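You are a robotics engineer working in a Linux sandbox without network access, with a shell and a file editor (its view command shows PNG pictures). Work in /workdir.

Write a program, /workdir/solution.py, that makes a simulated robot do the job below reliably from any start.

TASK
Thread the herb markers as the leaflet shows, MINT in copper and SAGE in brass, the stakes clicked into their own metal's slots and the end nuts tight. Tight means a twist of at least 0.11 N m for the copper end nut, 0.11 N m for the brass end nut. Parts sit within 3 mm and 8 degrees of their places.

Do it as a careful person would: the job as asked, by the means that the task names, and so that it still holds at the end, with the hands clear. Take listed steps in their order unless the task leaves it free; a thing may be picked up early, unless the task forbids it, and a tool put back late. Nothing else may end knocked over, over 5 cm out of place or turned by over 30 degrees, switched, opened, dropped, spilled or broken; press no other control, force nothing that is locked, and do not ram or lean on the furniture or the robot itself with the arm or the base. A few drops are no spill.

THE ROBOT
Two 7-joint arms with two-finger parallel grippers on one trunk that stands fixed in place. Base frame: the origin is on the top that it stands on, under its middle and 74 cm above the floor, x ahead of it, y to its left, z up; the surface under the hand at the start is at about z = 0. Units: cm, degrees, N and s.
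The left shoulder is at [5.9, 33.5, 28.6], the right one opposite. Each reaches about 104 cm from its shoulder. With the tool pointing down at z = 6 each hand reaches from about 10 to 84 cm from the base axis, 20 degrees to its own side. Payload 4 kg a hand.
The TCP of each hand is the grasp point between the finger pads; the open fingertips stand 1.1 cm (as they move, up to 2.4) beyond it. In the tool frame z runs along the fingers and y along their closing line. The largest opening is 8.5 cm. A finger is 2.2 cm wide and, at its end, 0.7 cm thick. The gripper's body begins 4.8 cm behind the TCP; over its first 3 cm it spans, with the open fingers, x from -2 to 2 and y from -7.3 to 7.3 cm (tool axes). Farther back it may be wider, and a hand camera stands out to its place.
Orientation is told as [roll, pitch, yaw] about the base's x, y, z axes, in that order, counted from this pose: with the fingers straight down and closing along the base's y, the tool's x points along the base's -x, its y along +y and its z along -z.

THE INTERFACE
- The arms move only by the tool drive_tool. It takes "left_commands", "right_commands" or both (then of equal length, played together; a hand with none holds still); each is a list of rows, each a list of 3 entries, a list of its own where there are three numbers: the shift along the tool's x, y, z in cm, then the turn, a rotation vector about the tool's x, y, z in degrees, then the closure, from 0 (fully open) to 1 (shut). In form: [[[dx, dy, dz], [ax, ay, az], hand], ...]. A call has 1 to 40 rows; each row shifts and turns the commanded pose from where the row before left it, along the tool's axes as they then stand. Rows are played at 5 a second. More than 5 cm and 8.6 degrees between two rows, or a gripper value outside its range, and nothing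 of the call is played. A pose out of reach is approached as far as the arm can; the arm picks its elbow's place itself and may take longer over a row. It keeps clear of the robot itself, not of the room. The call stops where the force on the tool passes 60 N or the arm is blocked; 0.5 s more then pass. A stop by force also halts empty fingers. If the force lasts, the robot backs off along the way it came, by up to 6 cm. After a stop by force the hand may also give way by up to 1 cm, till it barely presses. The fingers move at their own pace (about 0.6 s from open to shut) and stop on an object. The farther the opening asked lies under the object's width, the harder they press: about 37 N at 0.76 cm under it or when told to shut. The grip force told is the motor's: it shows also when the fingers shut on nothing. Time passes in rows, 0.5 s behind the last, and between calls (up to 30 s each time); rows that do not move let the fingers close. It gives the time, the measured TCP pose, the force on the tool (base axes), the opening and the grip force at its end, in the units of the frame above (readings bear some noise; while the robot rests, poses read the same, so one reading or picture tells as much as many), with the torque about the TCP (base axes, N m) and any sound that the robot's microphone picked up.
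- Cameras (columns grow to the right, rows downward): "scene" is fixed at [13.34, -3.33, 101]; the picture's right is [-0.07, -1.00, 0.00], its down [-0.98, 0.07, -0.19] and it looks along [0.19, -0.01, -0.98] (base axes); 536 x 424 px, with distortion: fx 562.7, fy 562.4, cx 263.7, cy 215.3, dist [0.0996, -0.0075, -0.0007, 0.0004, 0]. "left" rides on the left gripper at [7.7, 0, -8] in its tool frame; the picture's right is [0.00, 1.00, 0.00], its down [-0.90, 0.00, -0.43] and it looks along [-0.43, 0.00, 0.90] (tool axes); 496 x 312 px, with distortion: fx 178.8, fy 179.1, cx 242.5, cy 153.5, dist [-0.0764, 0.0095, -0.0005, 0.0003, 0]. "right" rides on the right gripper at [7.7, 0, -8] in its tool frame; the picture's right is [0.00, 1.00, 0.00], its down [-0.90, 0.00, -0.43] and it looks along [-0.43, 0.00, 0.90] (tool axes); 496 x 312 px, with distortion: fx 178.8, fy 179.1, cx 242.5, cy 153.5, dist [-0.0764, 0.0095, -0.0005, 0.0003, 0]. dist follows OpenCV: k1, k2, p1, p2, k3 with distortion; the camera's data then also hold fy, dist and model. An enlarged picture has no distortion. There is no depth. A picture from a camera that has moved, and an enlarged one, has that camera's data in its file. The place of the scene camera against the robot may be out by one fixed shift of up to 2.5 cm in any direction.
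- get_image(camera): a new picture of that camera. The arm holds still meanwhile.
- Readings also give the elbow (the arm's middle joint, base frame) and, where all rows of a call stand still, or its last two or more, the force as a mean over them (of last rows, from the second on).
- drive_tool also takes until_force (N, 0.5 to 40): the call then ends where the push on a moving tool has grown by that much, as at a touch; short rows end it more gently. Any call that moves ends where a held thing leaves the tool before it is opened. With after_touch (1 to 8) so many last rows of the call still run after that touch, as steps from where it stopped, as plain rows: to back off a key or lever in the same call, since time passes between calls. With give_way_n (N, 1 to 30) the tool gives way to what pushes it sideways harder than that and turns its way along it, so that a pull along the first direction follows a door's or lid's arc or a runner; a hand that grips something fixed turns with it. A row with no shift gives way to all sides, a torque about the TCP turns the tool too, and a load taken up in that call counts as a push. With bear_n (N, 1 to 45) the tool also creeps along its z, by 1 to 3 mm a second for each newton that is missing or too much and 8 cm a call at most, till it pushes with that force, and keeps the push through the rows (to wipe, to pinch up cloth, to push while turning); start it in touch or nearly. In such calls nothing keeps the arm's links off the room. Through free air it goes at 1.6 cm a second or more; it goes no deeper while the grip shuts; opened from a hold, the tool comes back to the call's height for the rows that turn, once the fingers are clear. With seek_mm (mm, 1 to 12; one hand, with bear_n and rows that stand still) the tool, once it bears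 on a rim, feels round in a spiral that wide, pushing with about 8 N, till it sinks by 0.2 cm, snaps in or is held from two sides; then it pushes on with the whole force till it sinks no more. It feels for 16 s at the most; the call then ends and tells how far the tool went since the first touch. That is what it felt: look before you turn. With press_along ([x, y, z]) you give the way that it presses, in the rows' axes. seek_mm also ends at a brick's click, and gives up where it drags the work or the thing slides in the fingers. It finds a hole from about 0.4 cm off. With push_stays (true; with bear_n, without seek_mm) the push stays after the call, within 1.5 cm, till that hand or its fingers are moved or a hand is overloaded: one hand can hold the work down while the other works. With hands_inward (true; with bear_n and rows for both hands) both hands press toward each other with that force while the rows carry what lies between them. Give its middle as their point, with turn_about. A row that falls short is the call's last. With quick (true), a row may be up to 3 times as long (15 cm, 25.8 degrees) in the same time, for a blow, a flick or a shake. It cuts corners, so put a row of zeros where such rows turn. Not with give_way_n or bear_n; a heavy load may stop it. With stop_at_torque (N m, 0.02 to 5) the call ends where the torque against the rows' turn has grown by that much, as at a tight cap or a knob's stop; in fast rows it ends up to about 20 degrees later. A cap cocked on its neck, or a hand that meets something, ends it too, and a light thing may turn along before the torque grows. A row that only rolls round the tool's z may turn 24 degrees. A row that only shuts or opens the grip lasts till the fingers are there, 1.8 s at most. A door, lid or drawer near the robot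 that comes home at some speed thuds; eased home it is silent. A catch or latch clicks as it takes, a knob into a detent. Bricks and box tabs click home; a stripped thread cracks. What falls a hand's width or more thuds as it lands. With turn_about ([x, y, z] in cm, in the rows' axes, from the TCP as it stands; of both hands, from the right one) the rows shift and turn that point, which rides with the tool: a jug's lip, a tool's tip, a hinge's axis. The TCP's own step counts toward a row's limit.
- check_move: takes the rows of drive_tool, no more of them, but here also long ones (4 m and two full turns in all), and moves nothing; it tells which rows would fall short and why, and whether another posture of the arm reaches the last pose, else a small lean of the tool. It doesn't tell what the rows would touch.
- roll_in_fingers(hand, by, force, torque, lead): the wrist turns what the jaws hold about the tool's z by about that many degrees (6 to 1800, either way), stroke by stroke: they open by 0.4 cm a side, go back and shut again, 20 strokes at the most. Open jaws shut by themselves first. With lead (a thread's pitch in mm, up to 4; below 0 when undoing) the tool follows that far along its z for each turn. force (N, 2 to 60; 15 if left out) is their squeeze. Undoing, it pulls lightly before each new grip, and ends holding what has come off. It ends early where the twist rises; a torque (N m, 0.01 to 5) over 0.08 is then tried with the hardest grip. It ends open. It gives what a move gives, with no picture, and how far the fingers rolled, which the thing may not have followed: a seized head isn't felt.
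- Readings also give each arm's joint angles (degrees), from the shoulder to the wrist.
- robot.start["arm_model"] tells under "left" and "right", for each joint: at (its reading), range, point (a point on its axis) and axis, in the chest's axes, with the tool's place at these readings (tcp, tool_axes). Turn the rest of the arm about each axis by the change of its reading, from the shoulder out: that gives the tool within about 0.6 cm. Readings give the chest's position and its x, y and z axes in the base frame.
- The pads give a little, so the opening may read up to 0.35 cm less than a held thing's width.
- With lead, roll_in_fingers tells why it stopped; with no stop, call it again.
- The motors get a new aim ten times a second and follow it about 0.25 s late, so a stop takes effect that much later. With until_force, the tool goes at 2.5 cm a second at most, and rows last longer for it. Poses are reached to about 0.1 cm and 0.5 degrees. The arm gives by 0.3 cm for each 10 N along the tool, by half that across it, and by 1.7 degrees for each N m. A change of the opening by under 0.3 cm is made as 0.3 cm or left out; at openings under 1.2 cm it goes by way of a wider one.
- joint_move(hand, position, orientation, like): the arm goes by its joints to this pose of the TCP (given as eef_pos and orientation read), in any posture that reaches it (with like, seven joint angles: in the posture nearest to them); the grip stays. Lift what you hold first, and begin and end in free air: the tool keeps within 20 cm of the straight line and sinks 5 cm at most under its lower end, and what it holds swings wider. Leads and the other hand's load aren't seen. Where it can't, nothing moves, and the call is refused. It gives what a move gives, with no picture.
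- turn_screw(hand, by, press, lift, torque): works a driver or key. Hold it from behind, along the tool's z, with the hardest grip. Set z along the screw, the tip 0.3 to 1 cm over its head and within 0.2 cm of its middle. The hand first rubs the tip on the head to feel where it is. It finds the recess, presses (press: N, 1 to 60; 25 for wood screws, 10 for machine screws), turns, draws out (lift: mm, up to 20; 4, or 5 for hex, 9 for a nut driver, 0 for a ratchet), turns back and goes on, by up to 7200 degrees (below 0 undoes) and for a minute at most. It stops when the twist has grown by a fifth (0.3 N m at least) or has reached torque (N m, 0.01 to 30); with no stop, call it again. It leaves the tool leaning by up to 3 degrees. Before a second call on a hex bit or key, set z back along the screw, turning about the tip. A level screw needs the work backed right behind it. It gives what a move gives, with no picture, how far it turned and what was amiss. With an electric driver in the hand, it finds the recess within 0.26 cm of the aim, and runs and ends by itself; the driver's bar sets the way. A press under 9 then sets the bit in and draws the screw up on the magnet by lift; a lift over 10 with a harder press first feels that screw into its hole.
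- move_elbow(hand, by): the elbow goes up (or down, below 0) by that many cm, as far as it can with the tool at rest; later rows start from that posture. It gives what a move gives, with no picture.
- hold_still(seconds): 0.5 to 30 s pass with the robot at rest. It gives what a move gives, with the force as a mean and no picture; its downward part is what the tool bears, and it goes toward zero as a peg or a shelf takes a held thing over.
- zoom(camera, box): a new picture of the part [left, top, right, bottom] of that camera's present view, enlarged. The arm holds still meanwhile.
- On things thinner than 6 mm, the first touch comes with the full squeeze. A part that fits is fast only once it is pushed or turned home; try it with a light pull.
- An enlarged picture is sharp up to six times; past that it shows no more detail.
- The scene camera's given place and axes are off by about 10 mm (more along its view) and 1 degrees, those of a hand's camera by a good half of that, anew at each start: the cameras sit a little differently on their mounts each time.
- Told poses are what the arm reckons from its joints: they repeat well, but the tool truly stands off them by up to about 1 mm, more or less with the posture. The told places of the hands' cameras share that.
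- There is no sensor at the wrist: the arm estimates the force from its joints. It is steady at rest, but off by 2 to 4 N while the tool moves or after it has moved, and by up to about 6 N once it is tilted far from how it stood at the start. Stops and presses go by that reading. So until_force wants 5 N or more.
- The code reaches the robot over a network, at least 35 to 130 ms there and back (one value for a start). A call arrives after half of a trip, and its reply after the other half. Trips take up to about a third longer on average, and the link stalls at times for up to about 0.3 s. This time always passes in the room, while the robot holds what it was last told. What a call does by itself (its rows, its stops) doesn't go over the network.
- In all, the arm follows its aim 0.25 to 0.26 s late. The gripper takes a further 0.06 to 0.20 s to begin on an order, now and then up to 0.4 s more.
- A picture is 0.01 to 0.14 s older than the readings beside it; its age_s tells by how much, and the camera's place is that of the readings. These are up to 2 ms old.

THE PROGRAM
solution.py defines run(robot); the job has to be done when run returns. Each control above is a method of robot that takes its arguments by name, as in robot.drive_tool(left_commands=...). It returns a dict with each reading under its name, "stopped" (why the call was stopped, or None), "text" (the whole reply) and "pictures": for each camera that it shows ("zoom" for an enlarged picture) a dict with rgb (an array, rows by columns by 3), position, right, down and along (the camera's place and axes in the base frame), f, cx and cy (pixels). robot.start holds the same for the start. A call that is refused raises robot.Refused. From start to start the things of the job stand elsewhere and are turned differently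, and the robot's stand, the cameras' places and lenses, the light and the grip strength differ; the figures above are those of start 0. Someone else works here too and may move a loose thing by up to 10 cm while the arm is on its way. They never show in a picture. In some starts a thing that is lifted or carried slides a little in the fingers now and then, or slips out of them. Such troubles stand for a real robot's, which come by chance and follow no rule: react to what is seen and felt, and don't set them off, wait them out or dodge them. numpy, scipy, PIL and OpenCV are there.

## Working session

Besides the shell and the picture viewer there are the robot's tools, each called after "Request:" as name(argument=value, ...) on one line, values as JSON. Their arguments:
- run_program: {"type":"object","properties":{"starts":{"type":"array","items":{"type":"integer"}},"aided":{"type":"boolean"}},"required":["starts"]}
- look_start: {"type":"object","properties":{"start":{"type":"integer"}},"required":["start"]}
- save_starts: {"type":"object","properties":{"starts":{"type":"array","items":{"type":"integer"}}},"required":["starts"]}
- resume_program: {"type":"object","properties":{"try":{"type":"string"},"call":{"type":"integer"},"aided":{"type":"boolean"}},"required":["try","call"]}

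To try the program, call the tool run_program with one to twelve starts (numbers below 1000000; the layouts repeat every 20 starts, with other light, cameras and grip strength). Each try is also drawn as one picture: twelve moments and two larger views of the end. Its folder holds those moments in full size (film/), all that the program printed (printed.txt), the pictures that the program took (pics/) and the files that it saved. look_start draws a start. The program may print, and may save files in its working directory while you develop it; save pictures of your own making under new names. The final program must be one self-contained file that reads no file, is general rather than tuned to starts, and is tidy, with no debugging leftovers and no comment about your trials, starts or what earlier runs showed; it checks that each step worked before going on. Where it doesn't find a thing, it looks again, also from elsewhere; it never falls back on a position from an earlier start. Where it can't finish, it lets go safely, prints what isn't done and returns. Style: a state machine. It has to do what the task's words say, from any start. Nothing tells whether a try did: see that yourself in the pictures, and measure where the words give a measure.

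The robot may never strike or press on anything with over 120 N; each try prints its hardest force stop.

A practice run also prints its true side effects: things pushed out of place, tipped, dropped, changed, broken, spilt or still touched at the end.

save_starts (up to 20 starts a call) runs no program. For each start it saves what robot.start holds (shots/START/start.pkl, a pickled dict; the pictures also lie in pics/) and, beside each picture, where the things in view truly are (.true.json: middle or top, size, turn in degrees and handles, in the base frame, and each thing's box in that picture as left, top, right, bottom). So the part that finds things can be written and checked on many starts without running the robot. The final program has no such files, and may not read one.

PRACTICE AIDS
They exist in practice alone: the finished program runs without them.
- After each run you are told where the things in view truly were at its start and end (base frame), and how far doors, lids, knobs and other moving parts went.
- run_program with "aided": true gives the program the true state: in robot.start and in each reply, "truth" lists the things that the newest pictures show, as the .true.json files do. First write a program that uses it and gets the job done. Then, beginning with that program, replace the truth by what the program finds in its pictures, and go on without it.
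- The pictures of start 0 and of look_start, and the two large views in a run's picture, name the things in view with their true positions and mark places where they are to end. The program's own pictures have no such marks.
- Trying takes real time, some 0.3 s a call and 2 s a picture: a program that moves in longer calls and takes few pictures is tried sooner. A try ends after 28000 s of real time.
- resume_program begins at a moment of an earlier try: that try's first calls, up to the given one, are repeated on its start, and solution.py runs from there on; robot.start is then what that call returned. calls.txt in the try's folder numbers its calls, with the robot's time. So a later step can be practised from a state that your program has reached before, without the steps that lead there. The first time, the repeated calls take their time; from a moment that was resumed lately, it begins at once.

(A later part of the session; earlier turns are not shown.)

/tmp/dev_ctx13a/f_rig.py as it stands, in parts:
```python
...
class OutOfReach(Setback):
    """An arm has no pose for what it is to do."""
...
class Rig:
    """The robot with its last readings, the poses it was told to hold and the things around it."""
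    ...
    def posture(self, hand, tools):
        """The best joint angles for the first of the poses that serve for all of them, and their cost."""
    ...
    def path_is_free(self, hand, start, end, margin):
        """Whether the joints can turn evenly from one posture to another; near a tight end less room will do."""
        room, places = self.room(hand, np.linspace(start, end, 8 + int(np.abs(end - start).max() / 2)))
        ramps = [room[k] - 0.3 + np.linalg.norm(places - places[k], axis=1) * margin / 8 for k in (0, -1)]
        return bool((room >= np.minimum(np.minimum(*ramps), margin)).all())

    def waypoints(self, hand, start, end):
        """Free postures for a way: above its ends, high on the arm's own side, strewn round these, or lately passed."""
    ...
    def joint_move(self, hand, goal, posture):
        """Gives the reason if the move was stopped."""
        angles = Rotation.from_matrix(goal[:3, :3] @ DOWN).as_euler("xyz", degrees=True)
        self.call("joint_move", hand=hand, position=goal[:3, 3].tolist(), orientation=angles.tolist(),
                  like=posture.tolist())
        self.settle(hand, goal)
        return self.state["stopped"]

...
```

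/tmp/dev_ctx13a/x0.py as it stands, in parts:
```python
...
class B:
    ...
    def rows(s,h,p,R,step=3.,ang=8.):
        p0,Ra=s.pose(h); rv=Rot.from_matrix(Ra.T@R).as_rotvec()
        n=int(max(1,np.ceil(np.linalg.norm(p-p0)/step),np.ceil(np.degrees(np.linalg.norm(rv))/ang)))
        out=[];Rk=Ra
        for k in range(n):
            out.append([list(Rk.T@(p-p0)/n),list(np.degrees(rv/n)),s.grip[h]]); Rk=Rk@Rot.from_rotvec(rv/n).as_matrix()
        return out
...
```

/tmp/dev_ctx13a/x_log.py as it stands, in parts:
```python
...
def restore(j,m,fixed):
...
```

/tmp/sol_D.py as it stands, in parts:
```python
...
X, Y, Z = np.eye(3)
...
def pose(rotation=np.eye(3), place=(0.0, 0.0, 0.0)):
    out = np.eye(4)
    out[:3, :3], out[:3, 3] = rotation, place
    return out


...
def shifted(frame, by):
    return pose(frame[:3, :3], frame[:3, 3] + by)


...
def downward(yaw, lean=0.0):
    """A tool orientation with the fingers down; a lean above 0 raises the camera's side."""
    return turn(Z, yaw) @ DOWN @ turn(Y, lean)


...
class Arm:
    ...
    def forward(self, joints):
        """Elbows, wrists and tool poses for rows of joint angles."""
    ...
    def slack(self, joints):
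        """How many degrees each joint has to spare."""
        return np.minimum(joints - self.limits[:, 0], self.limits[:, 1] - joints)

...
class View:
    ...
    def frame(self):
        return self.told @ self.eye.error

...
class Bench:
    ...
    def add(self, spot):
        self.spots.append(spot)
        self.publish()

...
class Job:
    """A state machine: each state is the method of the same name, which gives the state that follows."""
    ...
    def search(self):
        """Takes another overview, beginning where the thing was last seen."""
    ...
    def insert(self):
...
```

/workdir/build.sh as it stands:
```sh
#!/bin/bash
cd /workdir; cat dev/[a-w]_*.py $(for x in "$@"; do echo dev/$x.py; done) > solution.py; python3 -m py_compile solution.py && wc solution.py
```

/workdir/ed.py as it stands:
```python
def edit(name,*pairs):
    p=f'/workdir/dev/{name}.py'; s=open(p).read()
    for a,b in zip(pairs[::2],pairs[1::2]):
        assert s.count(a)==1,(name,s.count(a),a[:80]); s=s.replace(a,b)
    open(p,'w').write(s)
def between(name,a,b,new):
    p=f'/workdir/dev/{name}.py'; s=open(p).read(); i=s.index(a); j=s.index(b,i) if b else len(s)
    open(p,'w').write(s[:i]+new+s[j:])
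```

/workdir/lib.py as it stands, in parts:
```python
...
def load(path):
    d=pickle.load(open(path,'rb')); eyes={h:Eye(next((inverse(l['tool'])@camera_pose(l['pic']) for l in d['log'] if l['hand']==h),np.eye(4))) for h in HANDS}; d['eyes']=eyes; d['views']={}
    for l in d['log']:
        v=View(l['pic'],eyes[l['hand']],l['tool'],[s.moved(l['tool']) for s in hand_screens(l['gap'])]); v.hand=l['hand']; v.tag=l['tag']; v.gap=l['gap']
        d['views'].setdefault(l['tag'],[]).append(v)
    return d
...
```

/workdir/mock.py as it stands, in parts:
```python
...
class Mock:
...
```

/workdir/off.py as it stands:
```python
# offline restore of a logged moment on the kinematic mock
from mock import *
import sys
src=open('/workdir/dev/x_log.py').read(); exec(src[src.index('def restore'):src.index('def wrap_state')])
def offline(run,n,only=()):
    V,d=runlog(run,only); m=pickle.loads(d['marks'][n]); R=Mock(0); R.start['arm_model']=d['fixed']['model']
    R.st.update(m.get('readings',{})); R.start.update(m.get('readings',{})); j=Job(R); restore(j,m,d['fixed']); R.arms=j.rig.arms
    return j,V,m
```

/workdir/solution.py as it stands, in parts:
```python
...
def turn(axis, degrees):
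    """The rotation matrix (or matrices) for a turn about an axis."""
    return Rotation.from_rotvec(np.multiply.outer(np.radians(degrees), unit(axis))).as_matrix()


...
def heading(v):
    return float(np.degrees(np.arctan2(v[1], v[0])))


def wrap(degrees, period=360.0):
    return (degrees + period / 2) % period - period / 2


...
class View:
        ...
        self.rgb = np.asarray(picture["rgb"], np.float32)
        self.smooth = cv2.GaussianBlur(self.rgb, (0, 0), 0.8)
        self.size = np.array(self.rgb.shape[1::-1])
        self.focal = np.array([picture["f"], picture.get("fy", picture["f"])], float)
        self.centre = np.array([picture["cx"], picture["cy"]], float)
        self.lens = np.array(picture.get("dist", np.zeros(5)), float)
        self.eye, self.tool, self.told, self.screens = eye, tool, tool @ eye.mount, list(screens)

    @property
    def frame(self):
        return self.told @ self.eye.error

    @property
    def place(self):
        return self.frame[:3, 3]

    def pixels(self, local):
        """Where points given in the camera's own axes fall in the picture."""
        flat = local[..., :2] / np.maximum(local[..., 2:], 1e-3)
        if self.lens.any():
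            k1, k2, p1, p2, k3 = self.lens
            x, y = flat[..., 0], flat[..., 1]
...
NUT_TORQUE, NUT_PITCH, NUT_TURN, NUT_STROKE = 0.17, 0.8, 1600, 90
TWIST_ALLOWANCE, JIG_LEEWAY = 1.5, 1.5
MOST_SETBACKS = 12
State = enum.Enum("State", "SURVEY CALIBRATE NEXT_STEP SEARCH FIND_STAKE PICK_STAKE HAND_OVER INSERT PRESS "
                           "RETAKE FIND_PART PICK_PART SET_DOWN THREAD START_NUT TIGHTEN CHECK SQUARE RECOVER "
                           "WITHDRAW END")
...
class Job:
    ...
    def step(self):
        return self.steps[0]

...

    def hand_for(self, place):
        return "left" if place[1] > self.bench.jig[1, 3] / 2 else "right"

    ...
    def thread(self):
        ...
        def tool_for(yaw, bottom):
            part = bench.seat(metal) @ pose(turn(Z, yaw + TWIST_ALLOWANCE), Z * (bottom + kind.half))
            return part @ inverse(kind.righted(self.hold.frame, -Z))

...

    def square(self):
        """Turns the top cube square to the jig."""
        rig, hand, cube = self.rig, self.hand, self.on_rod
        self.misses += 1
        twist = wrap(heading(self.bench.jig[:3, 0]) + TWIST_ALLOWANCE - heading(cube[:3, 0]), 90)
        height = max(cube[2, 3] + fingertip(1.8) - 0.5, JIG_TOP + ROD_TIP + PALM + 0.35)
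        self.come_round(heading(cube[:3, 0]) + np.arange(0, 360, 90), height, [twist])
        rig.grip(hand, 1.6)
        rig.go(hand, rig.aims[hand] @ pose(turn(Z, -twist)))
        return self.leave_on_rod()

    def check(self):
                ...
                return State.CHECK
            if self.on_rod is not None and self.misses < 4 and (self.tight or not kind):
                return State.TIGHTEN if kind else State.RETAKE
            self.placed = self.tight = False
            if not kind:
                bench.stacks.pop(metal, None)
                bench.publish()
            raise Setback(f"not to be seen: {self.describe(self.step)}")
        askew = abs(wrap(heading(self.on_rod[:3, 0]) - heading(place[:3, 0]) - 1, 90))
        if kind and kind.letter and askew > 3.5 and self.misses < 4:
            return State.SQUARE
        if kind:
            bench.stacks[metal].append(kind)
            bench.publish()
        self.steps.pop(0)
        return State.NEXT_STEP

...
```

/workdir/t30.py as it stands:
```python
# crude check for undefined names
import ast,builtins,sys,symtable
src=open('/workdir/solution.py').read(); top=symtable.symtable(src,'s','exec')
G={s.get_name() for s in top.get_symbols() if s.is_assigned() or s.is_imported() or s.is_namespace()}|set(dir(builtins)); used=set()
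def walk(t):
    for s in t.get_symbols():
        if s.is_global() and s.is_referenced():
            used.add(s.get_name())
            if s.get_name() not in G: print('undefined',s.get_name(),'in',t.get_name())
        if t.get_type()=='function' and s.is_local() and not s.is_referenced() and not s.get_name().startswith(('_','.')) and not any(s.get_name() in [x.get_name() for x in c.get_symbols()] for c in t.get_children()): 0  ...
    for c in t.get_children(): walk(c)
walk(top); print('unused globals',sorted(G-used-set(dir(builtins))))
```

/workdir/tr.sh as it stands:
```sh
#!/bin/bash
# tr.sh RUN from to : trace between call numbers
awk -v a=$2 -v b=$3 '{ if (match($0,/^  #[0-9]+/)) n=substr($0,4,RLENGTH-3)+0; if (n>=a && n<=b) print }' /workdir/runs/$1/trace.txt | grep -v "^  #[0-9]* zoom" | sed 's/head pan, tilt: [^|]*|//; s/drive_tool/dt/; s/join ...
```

```bash
cd /workdir && cp dev/f_rig.py /tmp/f_rig_D.py && python3 - <<'EOF'
from ed import *
between('f_rig','    def waypoints(self','    def joint_move(self','''    def waypoints(self, hand, start, end):
        """Free postures for a way: above it, high on the arm's own side, strewn round these, or lately passed."""
        arm = self.arms[hand]
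        frames = arm.forward(np.linspace(start, end, 5))[2]
        level = frames[::4, 2, 3].max()
        tools = [shifted(frame, Z * (level + rise - frame[2, 3])) for rise in (1, 4, 8) for frame in frames]
        tools += [shifted(frame, Z * max(height - frame[2, 3], 3)) for height in (22, 30, 38) for frame in frames[::2]]
        tools += [pose(downward(yaw), (32, 17 * arm.side, 34)) for yaw in (0, 90, -90, 180)]
        stops = [stop for stop, _ in (self.posture(hand, [tool]) for tool in tools) if stop is not None]
        seeds = np.array([start, end] * 3 + stops)
        strewn = np.random.default_rng(0).normal(seeds, np.linspace(4, 30, 9)[:, None, None])
        stops = np.vstack([*stops, *strewn, *self.trails[hand]])
        room, places = self.room(hand, stops)
        handy = (arm.slack(stops).min(axis=1) > 2.5) & (stops[:, 1::2].min(axis=1) > 6)
        return stops[handy & (room > 2.8) & (np.abs(places - (30, 0, 25)) < (25, 48, 25)).all(axis=1)]

    def shortest_way(self, hand, stops, lengths, margin):
        """The stops between the first and the last, or None. A leg is only tested once the shortest way needs it."""
        last, free = len(stops) - 1, set()
        for _ in range(400):
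            before, way = dijkstra(lengths, indices=0, return_predecessors=True)[1], [last]
            while way[0] > 0:
                way.insert(0, before[way[0]])
            if way[0] < 0:
                break
            untested = set(zip(way, way[1:])) - free
            if not untested:
                return stops[way[1:-1]]
            leg = min(untested, key=lambda leg: (leg[0] != 0, leg[1] != last))
            if self.path_is_free(hand, stops[leg[0]], stops[leg[1]], margin):
                free.add(leg)
            else:
                lengths[leg] = lengths[leg[::-1]] = np.inf
        return None

    def route(self, hand, start, end):
        """The postures to pass through between two others. A load is kept on a short and low way if there is one."""
        if self.path_is_free(hand, start, end, 2.5):
            return []
        stops = np.vstack([start, self.waypoints(hand, start, end), end])
        places = self.arms[hand].forward(stops)[2][:, :3, 3]
        turns, spans = np.abs(stops[:, None] - stops).max(axis=-1), np.linalg.norm(places[:, None] - places, axis=-1)
        for margin, degrees_a_cm in [(2.5, 8)] * bool(len(self.loads[hand])) + [(2.5, 0), (1.2, 0)]:
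            way = self.shortest_way(hand, stops, 25 + turns + degrees_a_cm * spans, margin)
            if way is not None:
                return way
        self.met[hand].append(end)
        raise OutOfReach(f"there is no free way for the {hand} arm")

''')
EOF
cat > t97.py <<'EOF'
# compare carrying routes old/new on recorded moments
from off import *
import re,time,sys
ns=dict(globals()); exec(open('/tmp/f_rig_D.py').read(),ns); Old=ns['Rig']
class Stop(Exception): pass
new_route=Rig.route; rows=[]
def stats(rig,hand,W):
    P=np.vstack([rig.arms[hand].forward(np.linspace(a,b,12))[2][:,:3,3] for a,b in zip(W,W[1:])])
    return np.linalg.norm(np.diff(P,axis=0),axis=1).sum()-np.linalg.norm(P[-1]-P[0]),P[:,2].max(),len(W)-1,sum(np.abs(a-b).max() for a,b in zip(W,W[1:]))/19
def route(self,hand,start,end):
    if not len(self.loads[hand]): return new_route(self,hand,start,end)
    t=time.process_time(); a=new_route(self,hand,start,end); ta=time.process_time()-t
    w=Rig.waypoints; Rig.waypoints=Old.waypoints; t=time.process_time(); b=Old.route(self,hand,start,end); tb=time.process_time()-t; Rig.waypoints=w
    rows.append((cur,(*stats(self,hand,[start,*b,end]),tb),(*stats(self,hand,[start,*a,end]),ta))); raise Stop
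Rig.route=route
for run in sys.argv[1:]:
    d=pickle.load(open(f'runs/{run}/log.pkl','rb'))
    for n,mm in d['marks'].items():
        m=pickle.loads(mm)
        if m['state'] in('THREAD','SET_DOWN'):
            R=Mock(0); R.start['arm_model']=d['fixed']['model']; R.st.update(m['readings']); R.start.update(m['readings']); j=Job(R); restore(j,m,d['fixed']); R.arms=j.rig.arms; cur=(m['state'],run,n)
            try: getattr(j,m['state'].lower())()
            except Stop: pass
            except Setback as e: print(cur,e)
for st in('THREAD','SET_DOWN'):
    for k,nm in((1,'old'),(2,'new')):
        a=np.array([r[k] for r in rows if r[0][0]==st]); print(st,nm,len(a),' '.join(f"{n} {np.percentile(a[:,i],[50,80,95,100]).round(1)}" for i,n in enumerate(('excess','top','legs','secs','cpu'))))
for r in sorted(rows,key=lambda r:-r[2][0])[:6]: print(r[0],np.round(r[1],1),np.round(r[2],1))
EOF
(timeout 550 python3 t97.py 037_start54 037_start56 037_start50 > /tmp/a.txt 2>&1 &) ; timeout 550 python3 t97.py 037_start52 036_start34 036_start48; sleep 20; cat /tmp/a.txt
```

```text
THREAD old 36 excess [ 9.1 15.1 19.7 24.9] top [26.9 30.7 33.2 35.4] legs [2. 2. 2. 2.] secs [ 2.5  2.8  7.3 10.9] cpu [0.3 0.5 0.5 1.1]
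THREAD new 36 excess [2.9 3.6 5.1 7.2] top [24.9 24.9 25.  25.2] legs [2. 2. 2. 2.] secs [ 2.2  2.7  7.4 10.9] cpu [0.3 0.5 0.6 1. ]
SET_DOWN old 17 excess [ 7.5 31.3 58.8 67.9] top [14.6 31.8 45.9 48.2] legs [2.  2.  2.2 3. ] secs [ 4.1  6.9 10.1 12.4] cpu [0.2 0.7 1.5 3.2]
SET_DOWN new 17 excess [ 4.2 13.3 22.1 24.1] top [12.2 21.4 23.8 25.5] legs [2. 2. 3. 3.] secs [ 3.7  6.9 10.  11.9] cpu [ 0.4  3.6  7.8 10.7]
('SET_DOWN', '036_start48', 441) [30.8 32.   2.   4.2  1. ] [24.1 20.5  2.   3.3  7.1]
('SET_DOWN', '037_start52', 332) [56.5 45.3  2.   7.   0.6] [21.6 25.5  3.   7.  10.7]
('SET_DOWN', '036_start48', 292) [31.4 31.2  2.   4.1  1. ] [16.2 23.4  2.   5.4  5.8]
('SET_DOWN', '036_start34', 373) [67.9 48.2  3.  12.4  3.2] [14.3 21.6  3.  11.9  3.9]
('SET_DOWN', '037_start52', 458) [19.1 30.   2.   3.6  0.7] [ 9.1 22.7  2.   3.3  2.2]
('THREAD', '036_start48', 156) [10.9 25.5  2.   3.   1.1] [ 7.2 24.5  2.   2.4  1. ]
THREAD old 35 excess [ 9.3 17.6 29.6 72.5] top [26.9 30.2 34.5 37.7] legs [2. 2. 2. 2.] secs [ 2.5  3.8  9.6 11.9] cpu [0.4 0.5 0.7 1.1]
THREAD new 35 excess [ 3.1  3.9  6.9 12.5] top [24.9 24.9 24.9 25.5] legs [2.  2.  2.3 3. ] secs [ 2.3  3.4  9.6 12. ] cpu [0.4 0.5 1.1 2.1]
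SET_DOWN old 17 excess [ 4.5 10.6 68.7 73.1] top [12.6 22.  48.5 49.7] legs [2.  2.  2.2 3. ] secs [ 2.8  5.8  9.8 12.3] cpu [0.2 0.4 1.7 3. ]
SET_DOWN new 17 excess [ 3.   4.9 13.3 14.4] top [11.  14.8 22.1 24.1] legs [2.  2.  2.2 3. ] secs [ 2.8  5.8  9.2 11.9] cpu [0.3 0.6 4.  5. ]
('SET_DOWN', '037_start54', 380) [67.7 48.1  3.  12.3  3. ] [14.4 21.6  3.  11.9  3.7]
('SET_DOWN', '037_start50', 296) [45.1 41.5  2.   4.9  0.6] [13.1 24.1  2.   4.7  5. ]
('THREAD', '037_start56', 368) [14.3 23.9  2.   3.8  0.9] [12.5 23.9  2.   3.5  1.2]
('THREAD', '037_start56', 182) [12.  23.5  2.   4.8  1.1] [ 8.5 24.4  3.   3.4  1. ]
('SET_DOWN', '037_start56', 163) [ 6.7 10.5  1.   2.5  0. ] [ 6.7 10.5  1.   2.5  0. ]
('THREAD', '037_start50', 421) [42.1 35.   2.   8.2  0.3] [ 6.2 23.5  3.   8.2  2.1]
```

```bash
cd /workdir && grep -n "track_jig" runs/037_start55/trace.txt | tail -14 | cut -c1-140; ./tr.sh 037_start55 462 492 200
```

```text
543:    track_jig: moved 0.1663918485807749 share 0.86 [34.26 -8.14  7.4 ] z[0. 0. 1.] head -141.2
559:    track_jig: moved 0.04146155339302517 share 0.87 [34.28 -8.11  7.4 ] z[0. 0. 1.] head -141.2
658:    track_jig: moved 0.03866352550304463 share 0.84 [34.25 -8.12  7.4 ] z[0. 0. 1.] head -141.2
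674:    track_jig: moved 0.010663249024261448 share 0.86 [34.25 -8.11  7.4 ] z[0. 0. 1.] head -141.2
732:    track_jig: moved 0.02373003329840158 share 0.85 [34.25 -8.12  7.4 ] z[0. 0. 1.] head -141.2
748:    track_jig: moved 0.04839080583122219 share 0.90 [34.3  -8.13  7.4 ] z[0. 0. 1.] head -141.1
777:    track_jig: moved 0.20321955474774864 share 0.82 [34.28 -7.94  7.4 ] z[0. 0. 1.] head -141.2
795:    track_jig: moved 1.1172282053922564 share 0.85 [34.15 -8.38  7.4 ] z[ 0. -0.  1.] head -145.9
803:    track_jig: moved 0.10221156959069597 share 0.89 [34.06 -8.4   7.4 ] z[ 0. -0.  1.] head -145.8
853:    track_jig: moved 0.028985318560814276 share 0.88 [34.04 -8.38  7.4 ] z[ 0. -0.  1.] head -145.9
874:    track_jig: moved 0.15245496458184593 share 0.83 [34.19 -8.36  7.4 ] z[ 0. -0.  1.] head -145.8
890:    track_jig: moved 0.09266643098251687 share 0.89 [34.15 -8.34  7.4 ] z[ 0. -0.  1.] head -145.5
898:    track_jig: moved 0.1156207506331145 share 0.85 [34.09 -8.4   7.4 ] z[ 0. -0.  1.] head -145.8
946:    track_jig: moved 0.10063502592664993 share 0.87 [34.09 -8.34  7.4 ] z[ 0. -0.  1.] head -145.5
  #462 t=820 dt left {'until_force': 6.0} -> [ 30.76 -10.92  18.37] z[-0. -0. -1.] yaw 40 gap 1.79 F[-0.1  0.2 -0.3] 
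    foot feel [ 0.06 -0.02  7.86] off aim [-0.04  0.02 -0.03] 0.36
  #463 t=821 dt left  -> [ 30.76 -10.91  18.36] z[-0. -0. -1.] yaw 41 gap 3.0 F[ 1.  -0.3 -0.6] 
  #464 t=822 dt left  -> [ 30.78 -10.87  24.31] z[-0. -0. -1.] yaw 41 gap 3.0 F[ 1.8  0.7 -2.2] 
== CHECK after #464 t=822 : M bead on the copper stake
  #465 t=824 dt left  -> [ 26.24 -14.81  24.29] z[-0.  0. -1.] yaw 41 gap 3.0 F[ 0.2  0.7 -1.5] 
    track_jig: moved 0.04839080583122219 share 0.90 [34.3  -8.13  7.4 ] z[0. 0. 1.] head -141.1
    on_axis: share 0.82 letter 0.94 off [ 0.01  0.01 -0.   -0.14 -0.53  1.38] 
== NEXT_STEP after #467 t=824 : copper end nut on the copper stake
== FIND_PART after #467 t=824 : copper end nut on the copper stake
  #468 t=830 jm left  -> [40.   39.96 31.97] z[ 0. -0. -1.] yaw 60 gap 3.0 F[ 0.1 -0.8 -0.5] 
  #469 t=833 jm right  -> [ 37.35 -30.76  14.32] z[ 0.  0. -1.] yaw 135 gap 3.04 F[ 0.5  0.1 -1.2] 
  #471 t=835 dt right  -> [ 47.3  -20.75  14.25] z[-0.  0. -1.] yaw 135 gap 3.04 F[-0.9 -1.5 -0.8] 
    recognise: [ 44.9 -28.3   1.7] floors [0.0, 0.8] -> copper end nut [ 45.35 -28.4    0.77] z[-0. -0.  1.] head 0.0 level True 
  cpu 5.2
== FIND_PART after #472 t=835 : copper end nut on the copper stake
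== PICK_PART after #472 t=835 : copper end nut on the copper stake
    plan_grasp: right cost 0.6 tool z[ 0.  0. -1.] y[-0.26 -0.97 -0.  ] opening 3.3 held [-0.4   0.    1.81] z[-0. -0. -1.]
  #473 t=842 dt right  -> [ 47.28 -20.8   14.29] z[ 0.  0. -1.] yaw 135 gap 3.31 F[-0.6 -1.6 -0.9] 
  #474 t=844 jm right  -> [ 45.73 -28.51   8.71] z[-0.  0. -1.] yaw 165 gap 3.31 F[ 0.2 -1.4 -0.3] 
    follow: share 0.79 moved [ 0.06 -0.04  0.  ] -0.0 
  #476 t=846 dt right  -> [ 45.73 -28.49   5.11] z[-0.  0. -1.] yaw 165 gap 3.31 F[ 0.3 -1.7 -0.7] 
  #477 t=847 dt right {'until_force': 6.0} -> [ 45.78 -28.54   2.67] z[-0.  0. -1.] yaw 165 gap 3.31 F[-1.  -0.7 -2.3] 
  #478 t=848 dt right  -> [ 45.78 -28.54   2.74] z[-0.  0. -1.] yaw 165 gap 1.6 F[-0.3 -0.7 -1.8] 
    in_fingers: agree 0.63 held [-0.34  0.    1.81] z[-0.  0. -1.] change [ 0.06  0.   -0.  ] 0.0 
  #480 t=850 dt right  -> [ 45.76 -28.54   9.74] z[ 0.  0. -1.] yaw 165 gap 1.6 F[-1.3 -0.8 -2.8] 
== THREAD after #480 t=850 : copper end nut on the copper stake
  #481 t=853 jm right  -> [ 53.44 -39.44  35.03] z[ 0.32 -0.28 -0.91] yaw 170 gap 1.6 F[ 0.   0.4 -2. ] 
  #482 t=862 jm right  -> [ 30.49 -11.16  23.54] z[-0.  0. -1.] yaw 25 gap 1.6 F[-0.1  1.4 -1.8] 
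    track_jig: moved 0.20321955474774864 share 0.82 [34.28 -7.94  7.4 ] z[0. 0. 1.] head -141.2
    in_fingers: agree 0.68 held [-0.32  0.01  1.81] z[-0.  0. -1.] change [ 0.02  0.   -0.  ] 0.0 
  #485 t=863 dt right  -> [ 30.44 -10.91  21.7 ] z[-0.  0. -1.] yaw 25 gap 1.6 F[-0.4 -1.1 -0.9] 
    foot go [ 0.04 -0.03 11.59] off aim [-0.04 -0.01 -0.01] 0.24
  #486 t=864 dt right  -> [ 30.52 -10.92  21.03] z[ 0.   -0.01 -1.  ] yaw 25 gap 1.6 F[-0.8 -1.2 -1.1] 
    foot go [-0.01  0.05 10.92] off aim [-0.01 -0.03  0.01] 0.29
  #487 t=865 dt right {'until_force': 6.0} -> [ 30.53 -10.91  20.5 ] z[ 0.   -0.01 -1.  ] yaw 25 gap 1.6 F[ 1.2 -0.7 -1. ] stopped in row 6 (right hand): the force on the tool changed by as much as wa
    foot feel [-0.02  0.05 10.39] off aim [0. 0. 0.] 0.0
  #488 t=868 dt right {'bear_n': 8, 'press_along': [-0.0, 0.01, 1.0]} -> [ 30.56 -10.85  20.45] z[ 0.   -0.01 -1.  ] yaw 25 gap 1.6 F[ 2.3 -2.1  6.3] 
  #489 t=882 dt right {'bear_n': 8, 'press_along': [0.0, 0.01, 1.0], 'seek_mm': 4} -> [ 30.13 -11.05  19.89] z[-0. -0. -1.] yaw 23 gap 1.6 F[-1.7 -0.1 -0.8] the right tool went since the first touch: 
== START_NUT after #489 t=882 : copper end nut on the copper stake
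  #490 t=890 dt right {'turn_about': [-0.32, 0.01, 1.81], 'bear_n': 5, 'press_along': [-0.0, 0.0, 1.0]} -> [ 30.49 -11.23  19.82] z[ 0.   -0.01 -1.  ] yaw 103 gap 1.6 F[ 0.1 -1.1  3.4] 
  #491 t=891 dt right  -> [ 30.47 -11.24  19.81] z[ 0.   -0.01 -1.  ] yaw 103 gap 3.0 F[ 0.9 -0.4 -1.3] 
  #492 t=892 dt right  -> [ 30.44 -11.23  24.11] z[ 0.   -0.01 -1.  ] yaw 103 gap 3.0 F[-1.1 -0.2 -1.1] 
== CHECK after #492 t=892 : copper end nut on the copper stake
```

```bash
cd /workdir && ls runs/037_start50; grep -n "S bead\|brass end nut" runs/037_start50/trace.txt | grep "==" | cut -c1-70 | tr '\n' ';' | cut -c1-1500; echo; awk '/== CHECK.*S bead/,/== NEXT/' runs/037_start50/trace.txt | grep on_axis; awk '/== TIGHTEN.*brass/,/== NEXT/' runs/037_start50/trace.txt | grep -v "drive_tool\|zoom" | tail -9 | cut -c1-330
```

```text
calls.txt
film
film.png
log.pkl
pics
printed.txt
solution.py
stream.pkl
trace.txt
571:== NEXT_STEP after #356 t=692 : S bead on the brass stake;572:== FIND_PART after #356 t=692 : S bead on the brass stake;580:== FIND_PART after #361 t=699 : S bead on the brass stake;581:== PICK_PART after #361 t=699 : S bead on the brass stake;593:== THREAD after #369 t=714 : S bead on the brass stake;610:== CHECK after #379 t=727 : S bead on the brass stake;761:== NEXT_STEP after #485 t=1062 : brass end nut on the brass stake;762:== FIND_PART after #485 t=1062 : brass end nut on the brass stake;769:== FIND_PART after #489 t=1076 : brass end nut on the brass stake;770:== PICK_PART after #489 t=1076 : brass end nut on the brass stake;784:== RECOVER after #497 t=1093 : brass end nut on the brass stake;787:== SEARCH after #499 t=1095 : brass end nut on the brass stake;792:== FIND_PART after #501 t=1098 : brass end nut on the brass stake;799:== FIND_PART after #505 t=1105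 : brass end nut on the brass stake;800:== PICK_PART after #505 t=1105 : brass end nut on the brass stake;812:== SET_DOWN after #513 t=1119 : brass end nut on the brass stake;822:== FIND_PART after #520 t=1135 : brass end nut on the brass stake;829:== FIND_PART after #524 t=1140 : brass end nut on the brass stake;830:== PICK_PART after #524 t=1140 : brass end nut on the brass stake;842:== THREAD after #532 t=1151 : brass end nut on the brass stake;855:== START_NUT after #539 t=1167 : brass end nut on the brass stake;859:== CHECK after #542 t=1178 : brass end nut on the brass stake;865:== TIGHTEN after #545 t=

    on_axis: share 0.72 letter 0.96 off [ 0.01 -0.    0.01  0.01  0.43  1.42] 
  #584 t=1386 roll_in_fingers right {'by': 90, 'force': 15, 'torque': 0.17, 'lead': 0.8} -> [25.14 -1.87 20.03] z[ 0. -0. -1.] yaw 120 gap 2.52 F[-0.1 -0.5  0. ] fingers rolled: 90.0 | strokes: 2
  #586 t=1397 roll_in_fingers right {'by': 90, 'force': 15, 'torque': 0.17, 'lead': 0.8} -> [25.19 -1.85 20.  ] z[ 0.  0. -1.] yaw 120 gap 2.52 F[-0.1  0.6  1.3] fingers rolled: 90.0 | strokes: 2
  #588 t=1408 roll_in_fingers right {'by': 90, 'force': 15, 'torque': 0.17, 'lead': 0.8} -> [25.14 -1.89 19.96] z[-0.  0. -1.] yaw 120 gap 2.52 F[-0.2 -0.7  0.8] fingers rolled: 90.0 | strokes: 2
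  #590 t=1435 roll_in_fingers right {'by': 90, 'force': 15, 'torque': 0.17, 'lead': 0.8} -> [25.09 -1.68 19.95] z[ 0. -0. -1.] yaw 95 gap 2.48 F[-0.4  0.4  0.9] fingers rolled: 90.0 | strokes: 4
  #592 t=1456 roll_in_fingers right {'by': 90, 'force': 15, 'torque': 0.17, 'lead': 0.8} -> [25.15 -1.81 19.93] z[-0.  0. -1.] yaw 164 gap 2.52 F[0.3 0.7 1.1] fingers rolled: 77.0 | strokes: 2 | stopped: the twist at the wrist rose to the torque asked for
== CHECK after #594 t=1458 : brass end nut on the brass stake
    track_jig: moved 0.14328511945065897 share 0.86 [29.58 -1.27  7.4 ] z[ 0. -0.  1.] head 6.7
    on_axis: share 0.68 letter None off [ 0.01 -0.02  0.11 -0.02  0.   -0.  ] 
== NEXT_STEP after #597 t=1459 : 
```

```bash
cd /workdir && for f in runs/03[567]*/trace.txt; do for m in copper brass; do echo -n "${f:5:11} $m "; awk "/== TIGHTEN.*$m end/,/== CHECK/" $f | grep roll_in | sed -E 's/.*fingers rolled[^0-9-]*([-0-9.]+).*/\1/' | awk '{s+=$1; a[NR]=$1} END{printf "n %d sum %d last:", NR, s; for(i=NR-3;i<=NR;i++) printf " %s", substr(a[i],1,5); printf "\n"}'; done; done | paste - - | cut -c1-200
```

```text
035_start30 copper n 21 sum 1863 last: 90.0 90.0 90.0 63.0	035_start30 brass n 21 sum 1841 last: 90.0 90.0 90.0 41.0
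035_start31 copper n 0 sum 0 last:    	035_start31 brass n 0 sum 0 last:    
035_start32 copper n 21 sum 1863 last: 90.0 90.0 90.0 63.0	035_start32 brass n 21 sum 1863 last: 90.0 90.0 90.0 63.0
035_start33 copper n 21 sum 1863 last: 90.0 90.0 90.0 63.0	035_start33 brass n 21 sum 1863 last: 90.0 90.0 90.0 63.0
035_start35 copper n 22 sum 1892 last: 90.0 90.0 90.0 2.0	035_start35 brass n 21 sum 1863 last: 90.0 90.0 90.0 63.0
035_start36 copper n 21 sum 1842 last: 90.0 90.0 90.0 42.0	035_start36 brass n 21 sum 1863 last: 90.0 90.0 90.0 63.0
035_start37 copper n 21 sum 1863 last: 90.0 90.0 90.0 63.0	035_start37 brass n 22 sum 1892 last: 90.0 90.0 90.0 2.0
035_start38 copper n 21 sum 1863 last: 90.0 90.0 90.0 63.0	035_start38 brass n 21 sum 1842 last: 90.0 90.0 90.0 42.0
035_start39 copper n 22 sum 1892 last: 90.0 90.0 90.0 2.0	035_start39 brass n 21 sum 1863 last: 90.0 90.0 90.0 63.0
036_start34 copper n 21 sum 1872 last: 90.0 90.0 90.0 72.0	036_start34 brass n 22 sum 1891 last: 90.0 90.0 90.0 1.0
036_start40 copper n 22 sum 1892 last: 90.0 90.0 90.0 2.0	036_start40 brass n 22 sum 1892 last: 90.0 90.0 90.0 2.0
036_start41 copper n 21 sum 1863 last: 90.0 90.0 90.0 63.0	036_start41 brass n 22 sum 1892 last: 90.0 90.0 90.0 2.0
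036_start42 copper n 0 sum 0 last:    	036_start42 brass n 0 sum 0 last:    
036_start44 copper n 22 sum 1892 last: 90.0 90.0 90.0 2.0	036_start44 brass n 21 sum 1862 last: 90.0 90.0 90.0 62.0
036_start45 copper n 21 sum 1863 last: 90.0 90.0 90.0 63.0	036_start45 brass n 22 sum 1901 last: 90.0 90.0 90.0 11.0
036_start46 copper n 21 sum 1863 last: 90.0 90.0 90.0 63.0	036_start46 brass n 22 sum 1968 last: 90.0 90.0 90.0 78.0
036_start48 copper n 22 sum 1892 last: 90.0 90.0 90.0 2.0	036_start48 brass n 21 sum 1863 last: 90.0 90.0 90.0 63.0
036_start51 copper n 21 sum 1872 last: 90.0 90.0 90.0 72.0	036_start51 brass n 22 sum 1912 last: 90.0 90.0 90.0 22.0
037_start50 copper n 21 sum 1863 last: 90.0 90.0 90.0 63.0	037_start50 brass n 22 sum 1967 last: 90.0 90.0 90.0 77.0
037_start52 copper n 21 sum 1872 last: 90.0 90.0 90.0 72.0	037_start52 brass n 22 sum 1892 last: 90.0 90.0 90.0 2.0
037_start53 copper n 22 sum 1892 last: 90.0 90.0 90.0 2.0	037_start53 brass n 22 sum 1892 last: 90.0 90.0 90.0 2.0
037_start54 copper n 0 sum 0 last:    	037_start54 brass n 0 sum 0 last:    
037_start55 copper n 22 sum 1892 last: 90.0 90.0 90.0 2.0	037_start55 brass n 21 sum 1863 last: 90.0 90.0 90.0 63.0
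037_start56 copper n 21 sum 1863 last: 90.0 90.0 90.0 63.0	037_start56 brass n 21 sum 1863 last: 90.0 90.0 90.0 63.0
037_start57 copper n 21 sum 1863 last: 90.0 90.0 90.0 63.0	037_start57 brass n 21 sum 1872 last: 90.0 90.0 90.0 72.0
037_start58 copper n 22 sum 1892 last: 90.0 90.0 90.0 2.0	037_start58 brass n 21 sum 1863 last: 90.0 90.0 90.0 63.0
037_start59 copper n 21 sum 1863 last: 90.0 90.0 90.0 63.0	037_start59 brass n 21 sum 1841 last: 90.0 90.0 90.0 41.0
```

```bash
cd /workdir && cat > t98.py <<'EOF'
import re,glob,sys,collections
C=collections.defaultdict(list)
for p in sorted(glob.glob(f'runs/{sys.argv[1]}*/trace.txt')):
    seq=[]; t=0
    for l in open(p):
        m=re.match(r'  #(\d+) t=(\d+) (\w+)',l)
        if m:
            dt=int(m[2])-t; t=int(m[2])
            if m[3]=='roll_in_fingers':
                r=float(re.search(r'fingers rolled: ([\d.]+)',l)[1]); s=int(re.search(r'strokes: (\d+)',l)[1]); seq.append((r,s,dt,'stopped' in l,re.search(r'yaw (-?\d+)',l)[1]))
        elif l.startswith('== CHECK') and seq:
            odd=[(i+1,)+s[:4] for i,s in enumerate(seq) if s[1]!=2 or s[2]>12 or s[3] or s[0]!=90]
            C[' '.join(f"[{i}: {r:.0f}deg {s}str {2*round(dt/2)}s{' STOP' if st else ''}]" for i,r,s,dt,st in odd)].append(p[5:8]+p[14:-10]); seq=[]
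for k,v in sorted(C.items()): print(k,v if len(v)<4 else len(v))
EOF
python3 t98.py '03[567]'
```

```text
[21: 41deg 2str 14s STOP] ['03530', '03759']
[21: 42deg 2str 14s STOP] ['03536', '03538']
[21: 62deg 3str 14s STOP] ['03644']
[21: 63deg 3str 12s STOP] 6
[21: 63deg 3str 14s STOP] 12
[21: 63deg 3str 16s STOP] ['03530', '03533', '03537']
[21: 72deg 3str 16s STOP] 4
[21: 90deg 4str 22s] [22: 22deg 2str 12s STOP] ['03651']
[21: 90deg 4str 24s] [22: 77deg 2str 16s STOP] ['03750']
[22: 11deg 2str 12s STOP] ['03645']
[22: 1deg 2str 12s STOP] ['03634']
[22: 2deg 2str 12s STOP] 13
[22: 78deg 2str 16s STOP] ['03646']
```

```bash
cd /workdir && cat > t99.py <<'EOF'
import re
T="""036 34 brass 148 -10;036 40 copper -30 -90;036 41 copper -143 53;036 44 copper -32 -138;036 46 copper -75 151;036 46 brass -104 60;036 48 brass -104 -70;036 51 brass 177 68;037 50 copper 16 -169;037 53 copper -46 173;037 53 brass -155 -110;037 55 copper -40 173;037 55 brass 116 -37;037 56 copper 31 -129;037 57 copper -168 -81;037 57 brass -35 -84;037 58 brass 3 132;037 59 copper -107 7"""
for row in T.split(';'):
    r,s,m,a,b=row.split(); st=''; Y={}; rolled=0; last=[]; jig=None; G=0
    for l in open(f'runs/{r}_start{s}/trace.txt'):
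        x=re.match(r'== (\w+) after.*: (.*)',l)
        if x: st=x[1] if x[2].startswith(m+' end') else ''
        y=re.search(r'yaw (-?\d+) gap ([\d.]+)',l)
        if y and st:
            Y[st]=int(y[1])
            if st=='THREAD': G=y[2]
            if 'fingers rolled' in l: v=float(re.search(r'rolled: ([\d.]+)',l)[1]); rolled+=v; last.append(v)
    eng=int(a)+Y['THREAD']-Y['PICK_PART']; first=(Y['THREAD']-Y['START_NUT'])%360
    tot=(eng-int(b))%360
    print(r,s,m,'first',first,'rolled',rolled,'sum mod',(first+rolled)%360,'nut turned mod 360',tot,'lost',(first+rolled-tot+180)%360-180,G)
EOF
python3 t99.py
```

```text
036 34 brass first 288 rolled 1891.0 sum mod 19.0 nut turned mod 360 13 lost 6.0 1.68
036 40 copper first 288 rolled 1892.0 sum mod 20.0 nut turned mod 360 2 lost 18.0 1.6
036 41 copper first 280 rolled 1863.0 sum mod 343.0 nut turned mod 360 8 lost -25.0 1.69
036 44 copper first 288 rolled 1892.0 sum mod 20.0 nut turned mod 360 2 lost 18.0 1.64
036 46 copper first 280 rolled 1863.0 sum mod 343.0 nut turned mod 360 8 lost -25.0 1.68
036 46 brass first 288 rolled 1968.0 sum mod 96.0 nut turned mod 360 10 lost 86.0 1.68
036 48 brass first 297 rolled 1863.0 sum mod 0.0 nut turned mod 360 14 lost -14.0 1.58
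036 51 brass first 280 rolled 1912.0 sum mod 32.0 nut turned mod 360 7 lost 25.0 1.65
037 50 copper first 288 rolled 1863.0 sum mod 351.0 nut turned mod 360 13 lost -22.0 1.6
037 53 copper first 280 rolled 1892.0 sum mod 12.0 nut turned mod 360 2 lost 10.0 1.6
037 53 brass first 288 rolled 1892.0 sum mod 20.0 nut turned mod 360 356 lost 24.0 1.6
037 55 copper first 280 rolled 1892.0 sum mod 12.0 nut turned mod 360 5 lost 7.0 1.6
037 55 brass first 296 rolled 1863.0 sum mod 359.0 nut turned mod 360 9 lost -10.0 1.6
037 56 copper first 272 rolled 1863.0 sum mod 335.0 nut turned mod 360 4 lost -29.0 1.64
037 57 copper first 295 rolled 1863.0 sum mod 358.0 nut turned mod 360 8 lost -10.0 1.59
037 57 brass first 296 rolled 1872.0 sum mod 8.0 nut turned mod 360 355 lost 13.0 1.64
037 58 brass first 288 rolled 1863.0 sum mod 351.0 nut turned mod 360 10 lost -19.0 1.66
037 59 copper first 288 rolled 1863.0 sum mod 351.0 nut turned mod 360 13 lost -22.0 1.6
```

```bash
cd /workdir && python3 - <<'EOF'
from ed import *
edit('m_job','TWIST_ALLOWANCE, JIG_LEEWAY = 1.5, 1.5','DRAG_PER_LAYER, JIG_LEEWAY = 0.8, 1.5',
'''    def hand_for(self, place):''','''    @property
    def head_start(self):
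        """How far a bead is set against the way that tightening the nut will drag it round."""
        return DRAG_PER_LAYER * len(self.bench.stacks[self.step.metal])

    def hand_for(self, place):''',
'turn(Z, yaw + TWIST_ALLOWANCE)','turn(Z, yaw + self.head_start)',
'heading(self.bench.jig[:3, 0]) + TWIST_ALLOWANCE - heading','heading(self.bench.jig[:3, 0]) + self.head_start - heading',
'''        askew = abs(wrap(heading(self.on_rod[:3, 0]) - heading(place[:3, 0]) - 1, 90))
        if kind and kind.letter and askew > 3.5 and self.misses < 4:
            return State.SQUARE
''','''        if kind and kind.letter and abs(self.twist_to_square()) > 3 and self.misses < 4:
            return State.SQUARE
''',
'''    def square(self):
        """Turns the top cube square to the jig."""
        rig, hand, cube = self.rig, self.hand, self.on_rod
        self.misses += 1
        twist = wrap(heading(self.bench.jig[:3, 0]) + self.head_start - heading(cube[:3, 0]), 90)
''','''    def twist_to_square(self):
        return wrap(heading(self.bench.jig[:3, 0]) + self.head_start - heading(self.on_rod[:3, 0]), 90)

    def square(self):
        """Turns the top cube square to the jig."""
        rig, hand, cube, twist = self.rig, self.hand, self.on_rod, self.twist_to_square()
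        self.misses += 1
''')
EOF
grep -h "on_axis: share.*letter 0" runs/03[567]*/trace.txt | sed -E 's/.*off \[(.*)\].*/\1/' | awk '{print $6}' | sort -n | awk '{a[NR]=$1} END{print NR,a[1],a[int(NR*.02)],a[int(NR*.1)],a[int(NR/2)],a[int(NR*.9)],a[int(NR*.98)],a[NR]}'
./build.sh && awk 'length>120' solution.py; python3 t30.py; cp solution.py /tmp/sol_E.py; ./build.sh x_log
```

```text
215 -0.54 -0.16 0.35 1.26 2.05 2.8 3.31
  2505  15389 126409 solution.py
unused globals ['Step', '_', 'pattern', 'run']
  2622  16052 135361 solution.py
```

```bash
cd /workdir && ls && wc -l solution.py /tmp/sol_*.py && ls runs | tail -15
```

```text
__pycache__
build.sh
cmprec.py
data
dev
e1.py
e10.py
e2.py
e3.py
e4.py
e5.py
e6.py
e7.py
e8.py
e9.py
ed.py
endpics.py
evrec.py
lib.py
mkhand.py
mkrec.py
mkresume.py
mock.py
montage.py
moves.py
off.py
pics
plainpics.py
probe_roll.py
probe_roll2.py
runs
shots
show.py
showrec.py
solution.py
start0
summ.py
t1.py
t10.py
t11.py
t12.py
t13.py
t14.py
t15.py
t16.py
t17.py
t18.py
t19.py
t2.py
t20.py
t21.py
t22.py
t23.py
t24.py
t25.py
t26.py
t27.py
t28.py
t3.py
t30.py
t31.py
t32.py
t33.py
t34.py
t35.py
t36.py
t37.py
t38.py
t39.py
t4.py
t40.py
t41.py
t42.py
t43.py
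t44.py
t45.py
t46.py
t47.py
t48.py
t49.py
t5.py
t50.py
t51.py
t52.py
t53.py
t54.py
t55.py
t56.py
t57.py
t58.py
t59.py
t6.py
t60.py
t61.py
t62.py
t63.py
t64.py
t65.py
t66.py
t67.py
t68.py
t69.py
t7.py
t70.py
t71.py
t72.py
t73.py
t74.py
t75.py
t76.py
t77.py
t78.py
t79.py
t8.py
t80.py
t81.py
t82.py
t83.py
t84.py
t85.py
t86.py
t87.py
t88.py
t89.py
t9.py
t90.py
t91.py
t92.py
t93.py
t94.py
t95.py
t96.py
t97.py
t98.py
t99.py
tr.sh
v
  2622 solution.py
  2465 /tmp/sol_A.py
  2466 /tmp/sol_B.py
  2487 /tmp/sol_C.py
  2489 /tmp/sol_D.py
  2505 /tmp/sol_E.py
 15034 total
036_start42
036_start44
036_start45
036_start46
036_start48
036_start51
037_start50
037_start52
037_start53
037_start54
037_start55
037_start56
037_start57
037_start58
037_start59
```

```bash
cd /workdir && ./build.sh x_log && python3 -c "import ast;ast.parse(open('solution.py').read())" && wc -l solution.py && tail -5 solution.py
```

```text
  2622  16052 135361 solution.py
2622 solution.py
            job=Job(robot); restore(job,m,fixed); job.run(State[m['state']])
        else: Job(robot).run()
    except Exception: traceback.print_exc(file=D.out); raise
    finally:
        flush(); say('peak MB',__import__('resource').getrusage(0).ru_maxrss//1000,'cpu',round(time.process_time())); D.out.close(); pickle.dump(dict(log=D.log,marks=D.marks,fixed=D.fixed,truth={}),open('log.pkl','wb'))
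```

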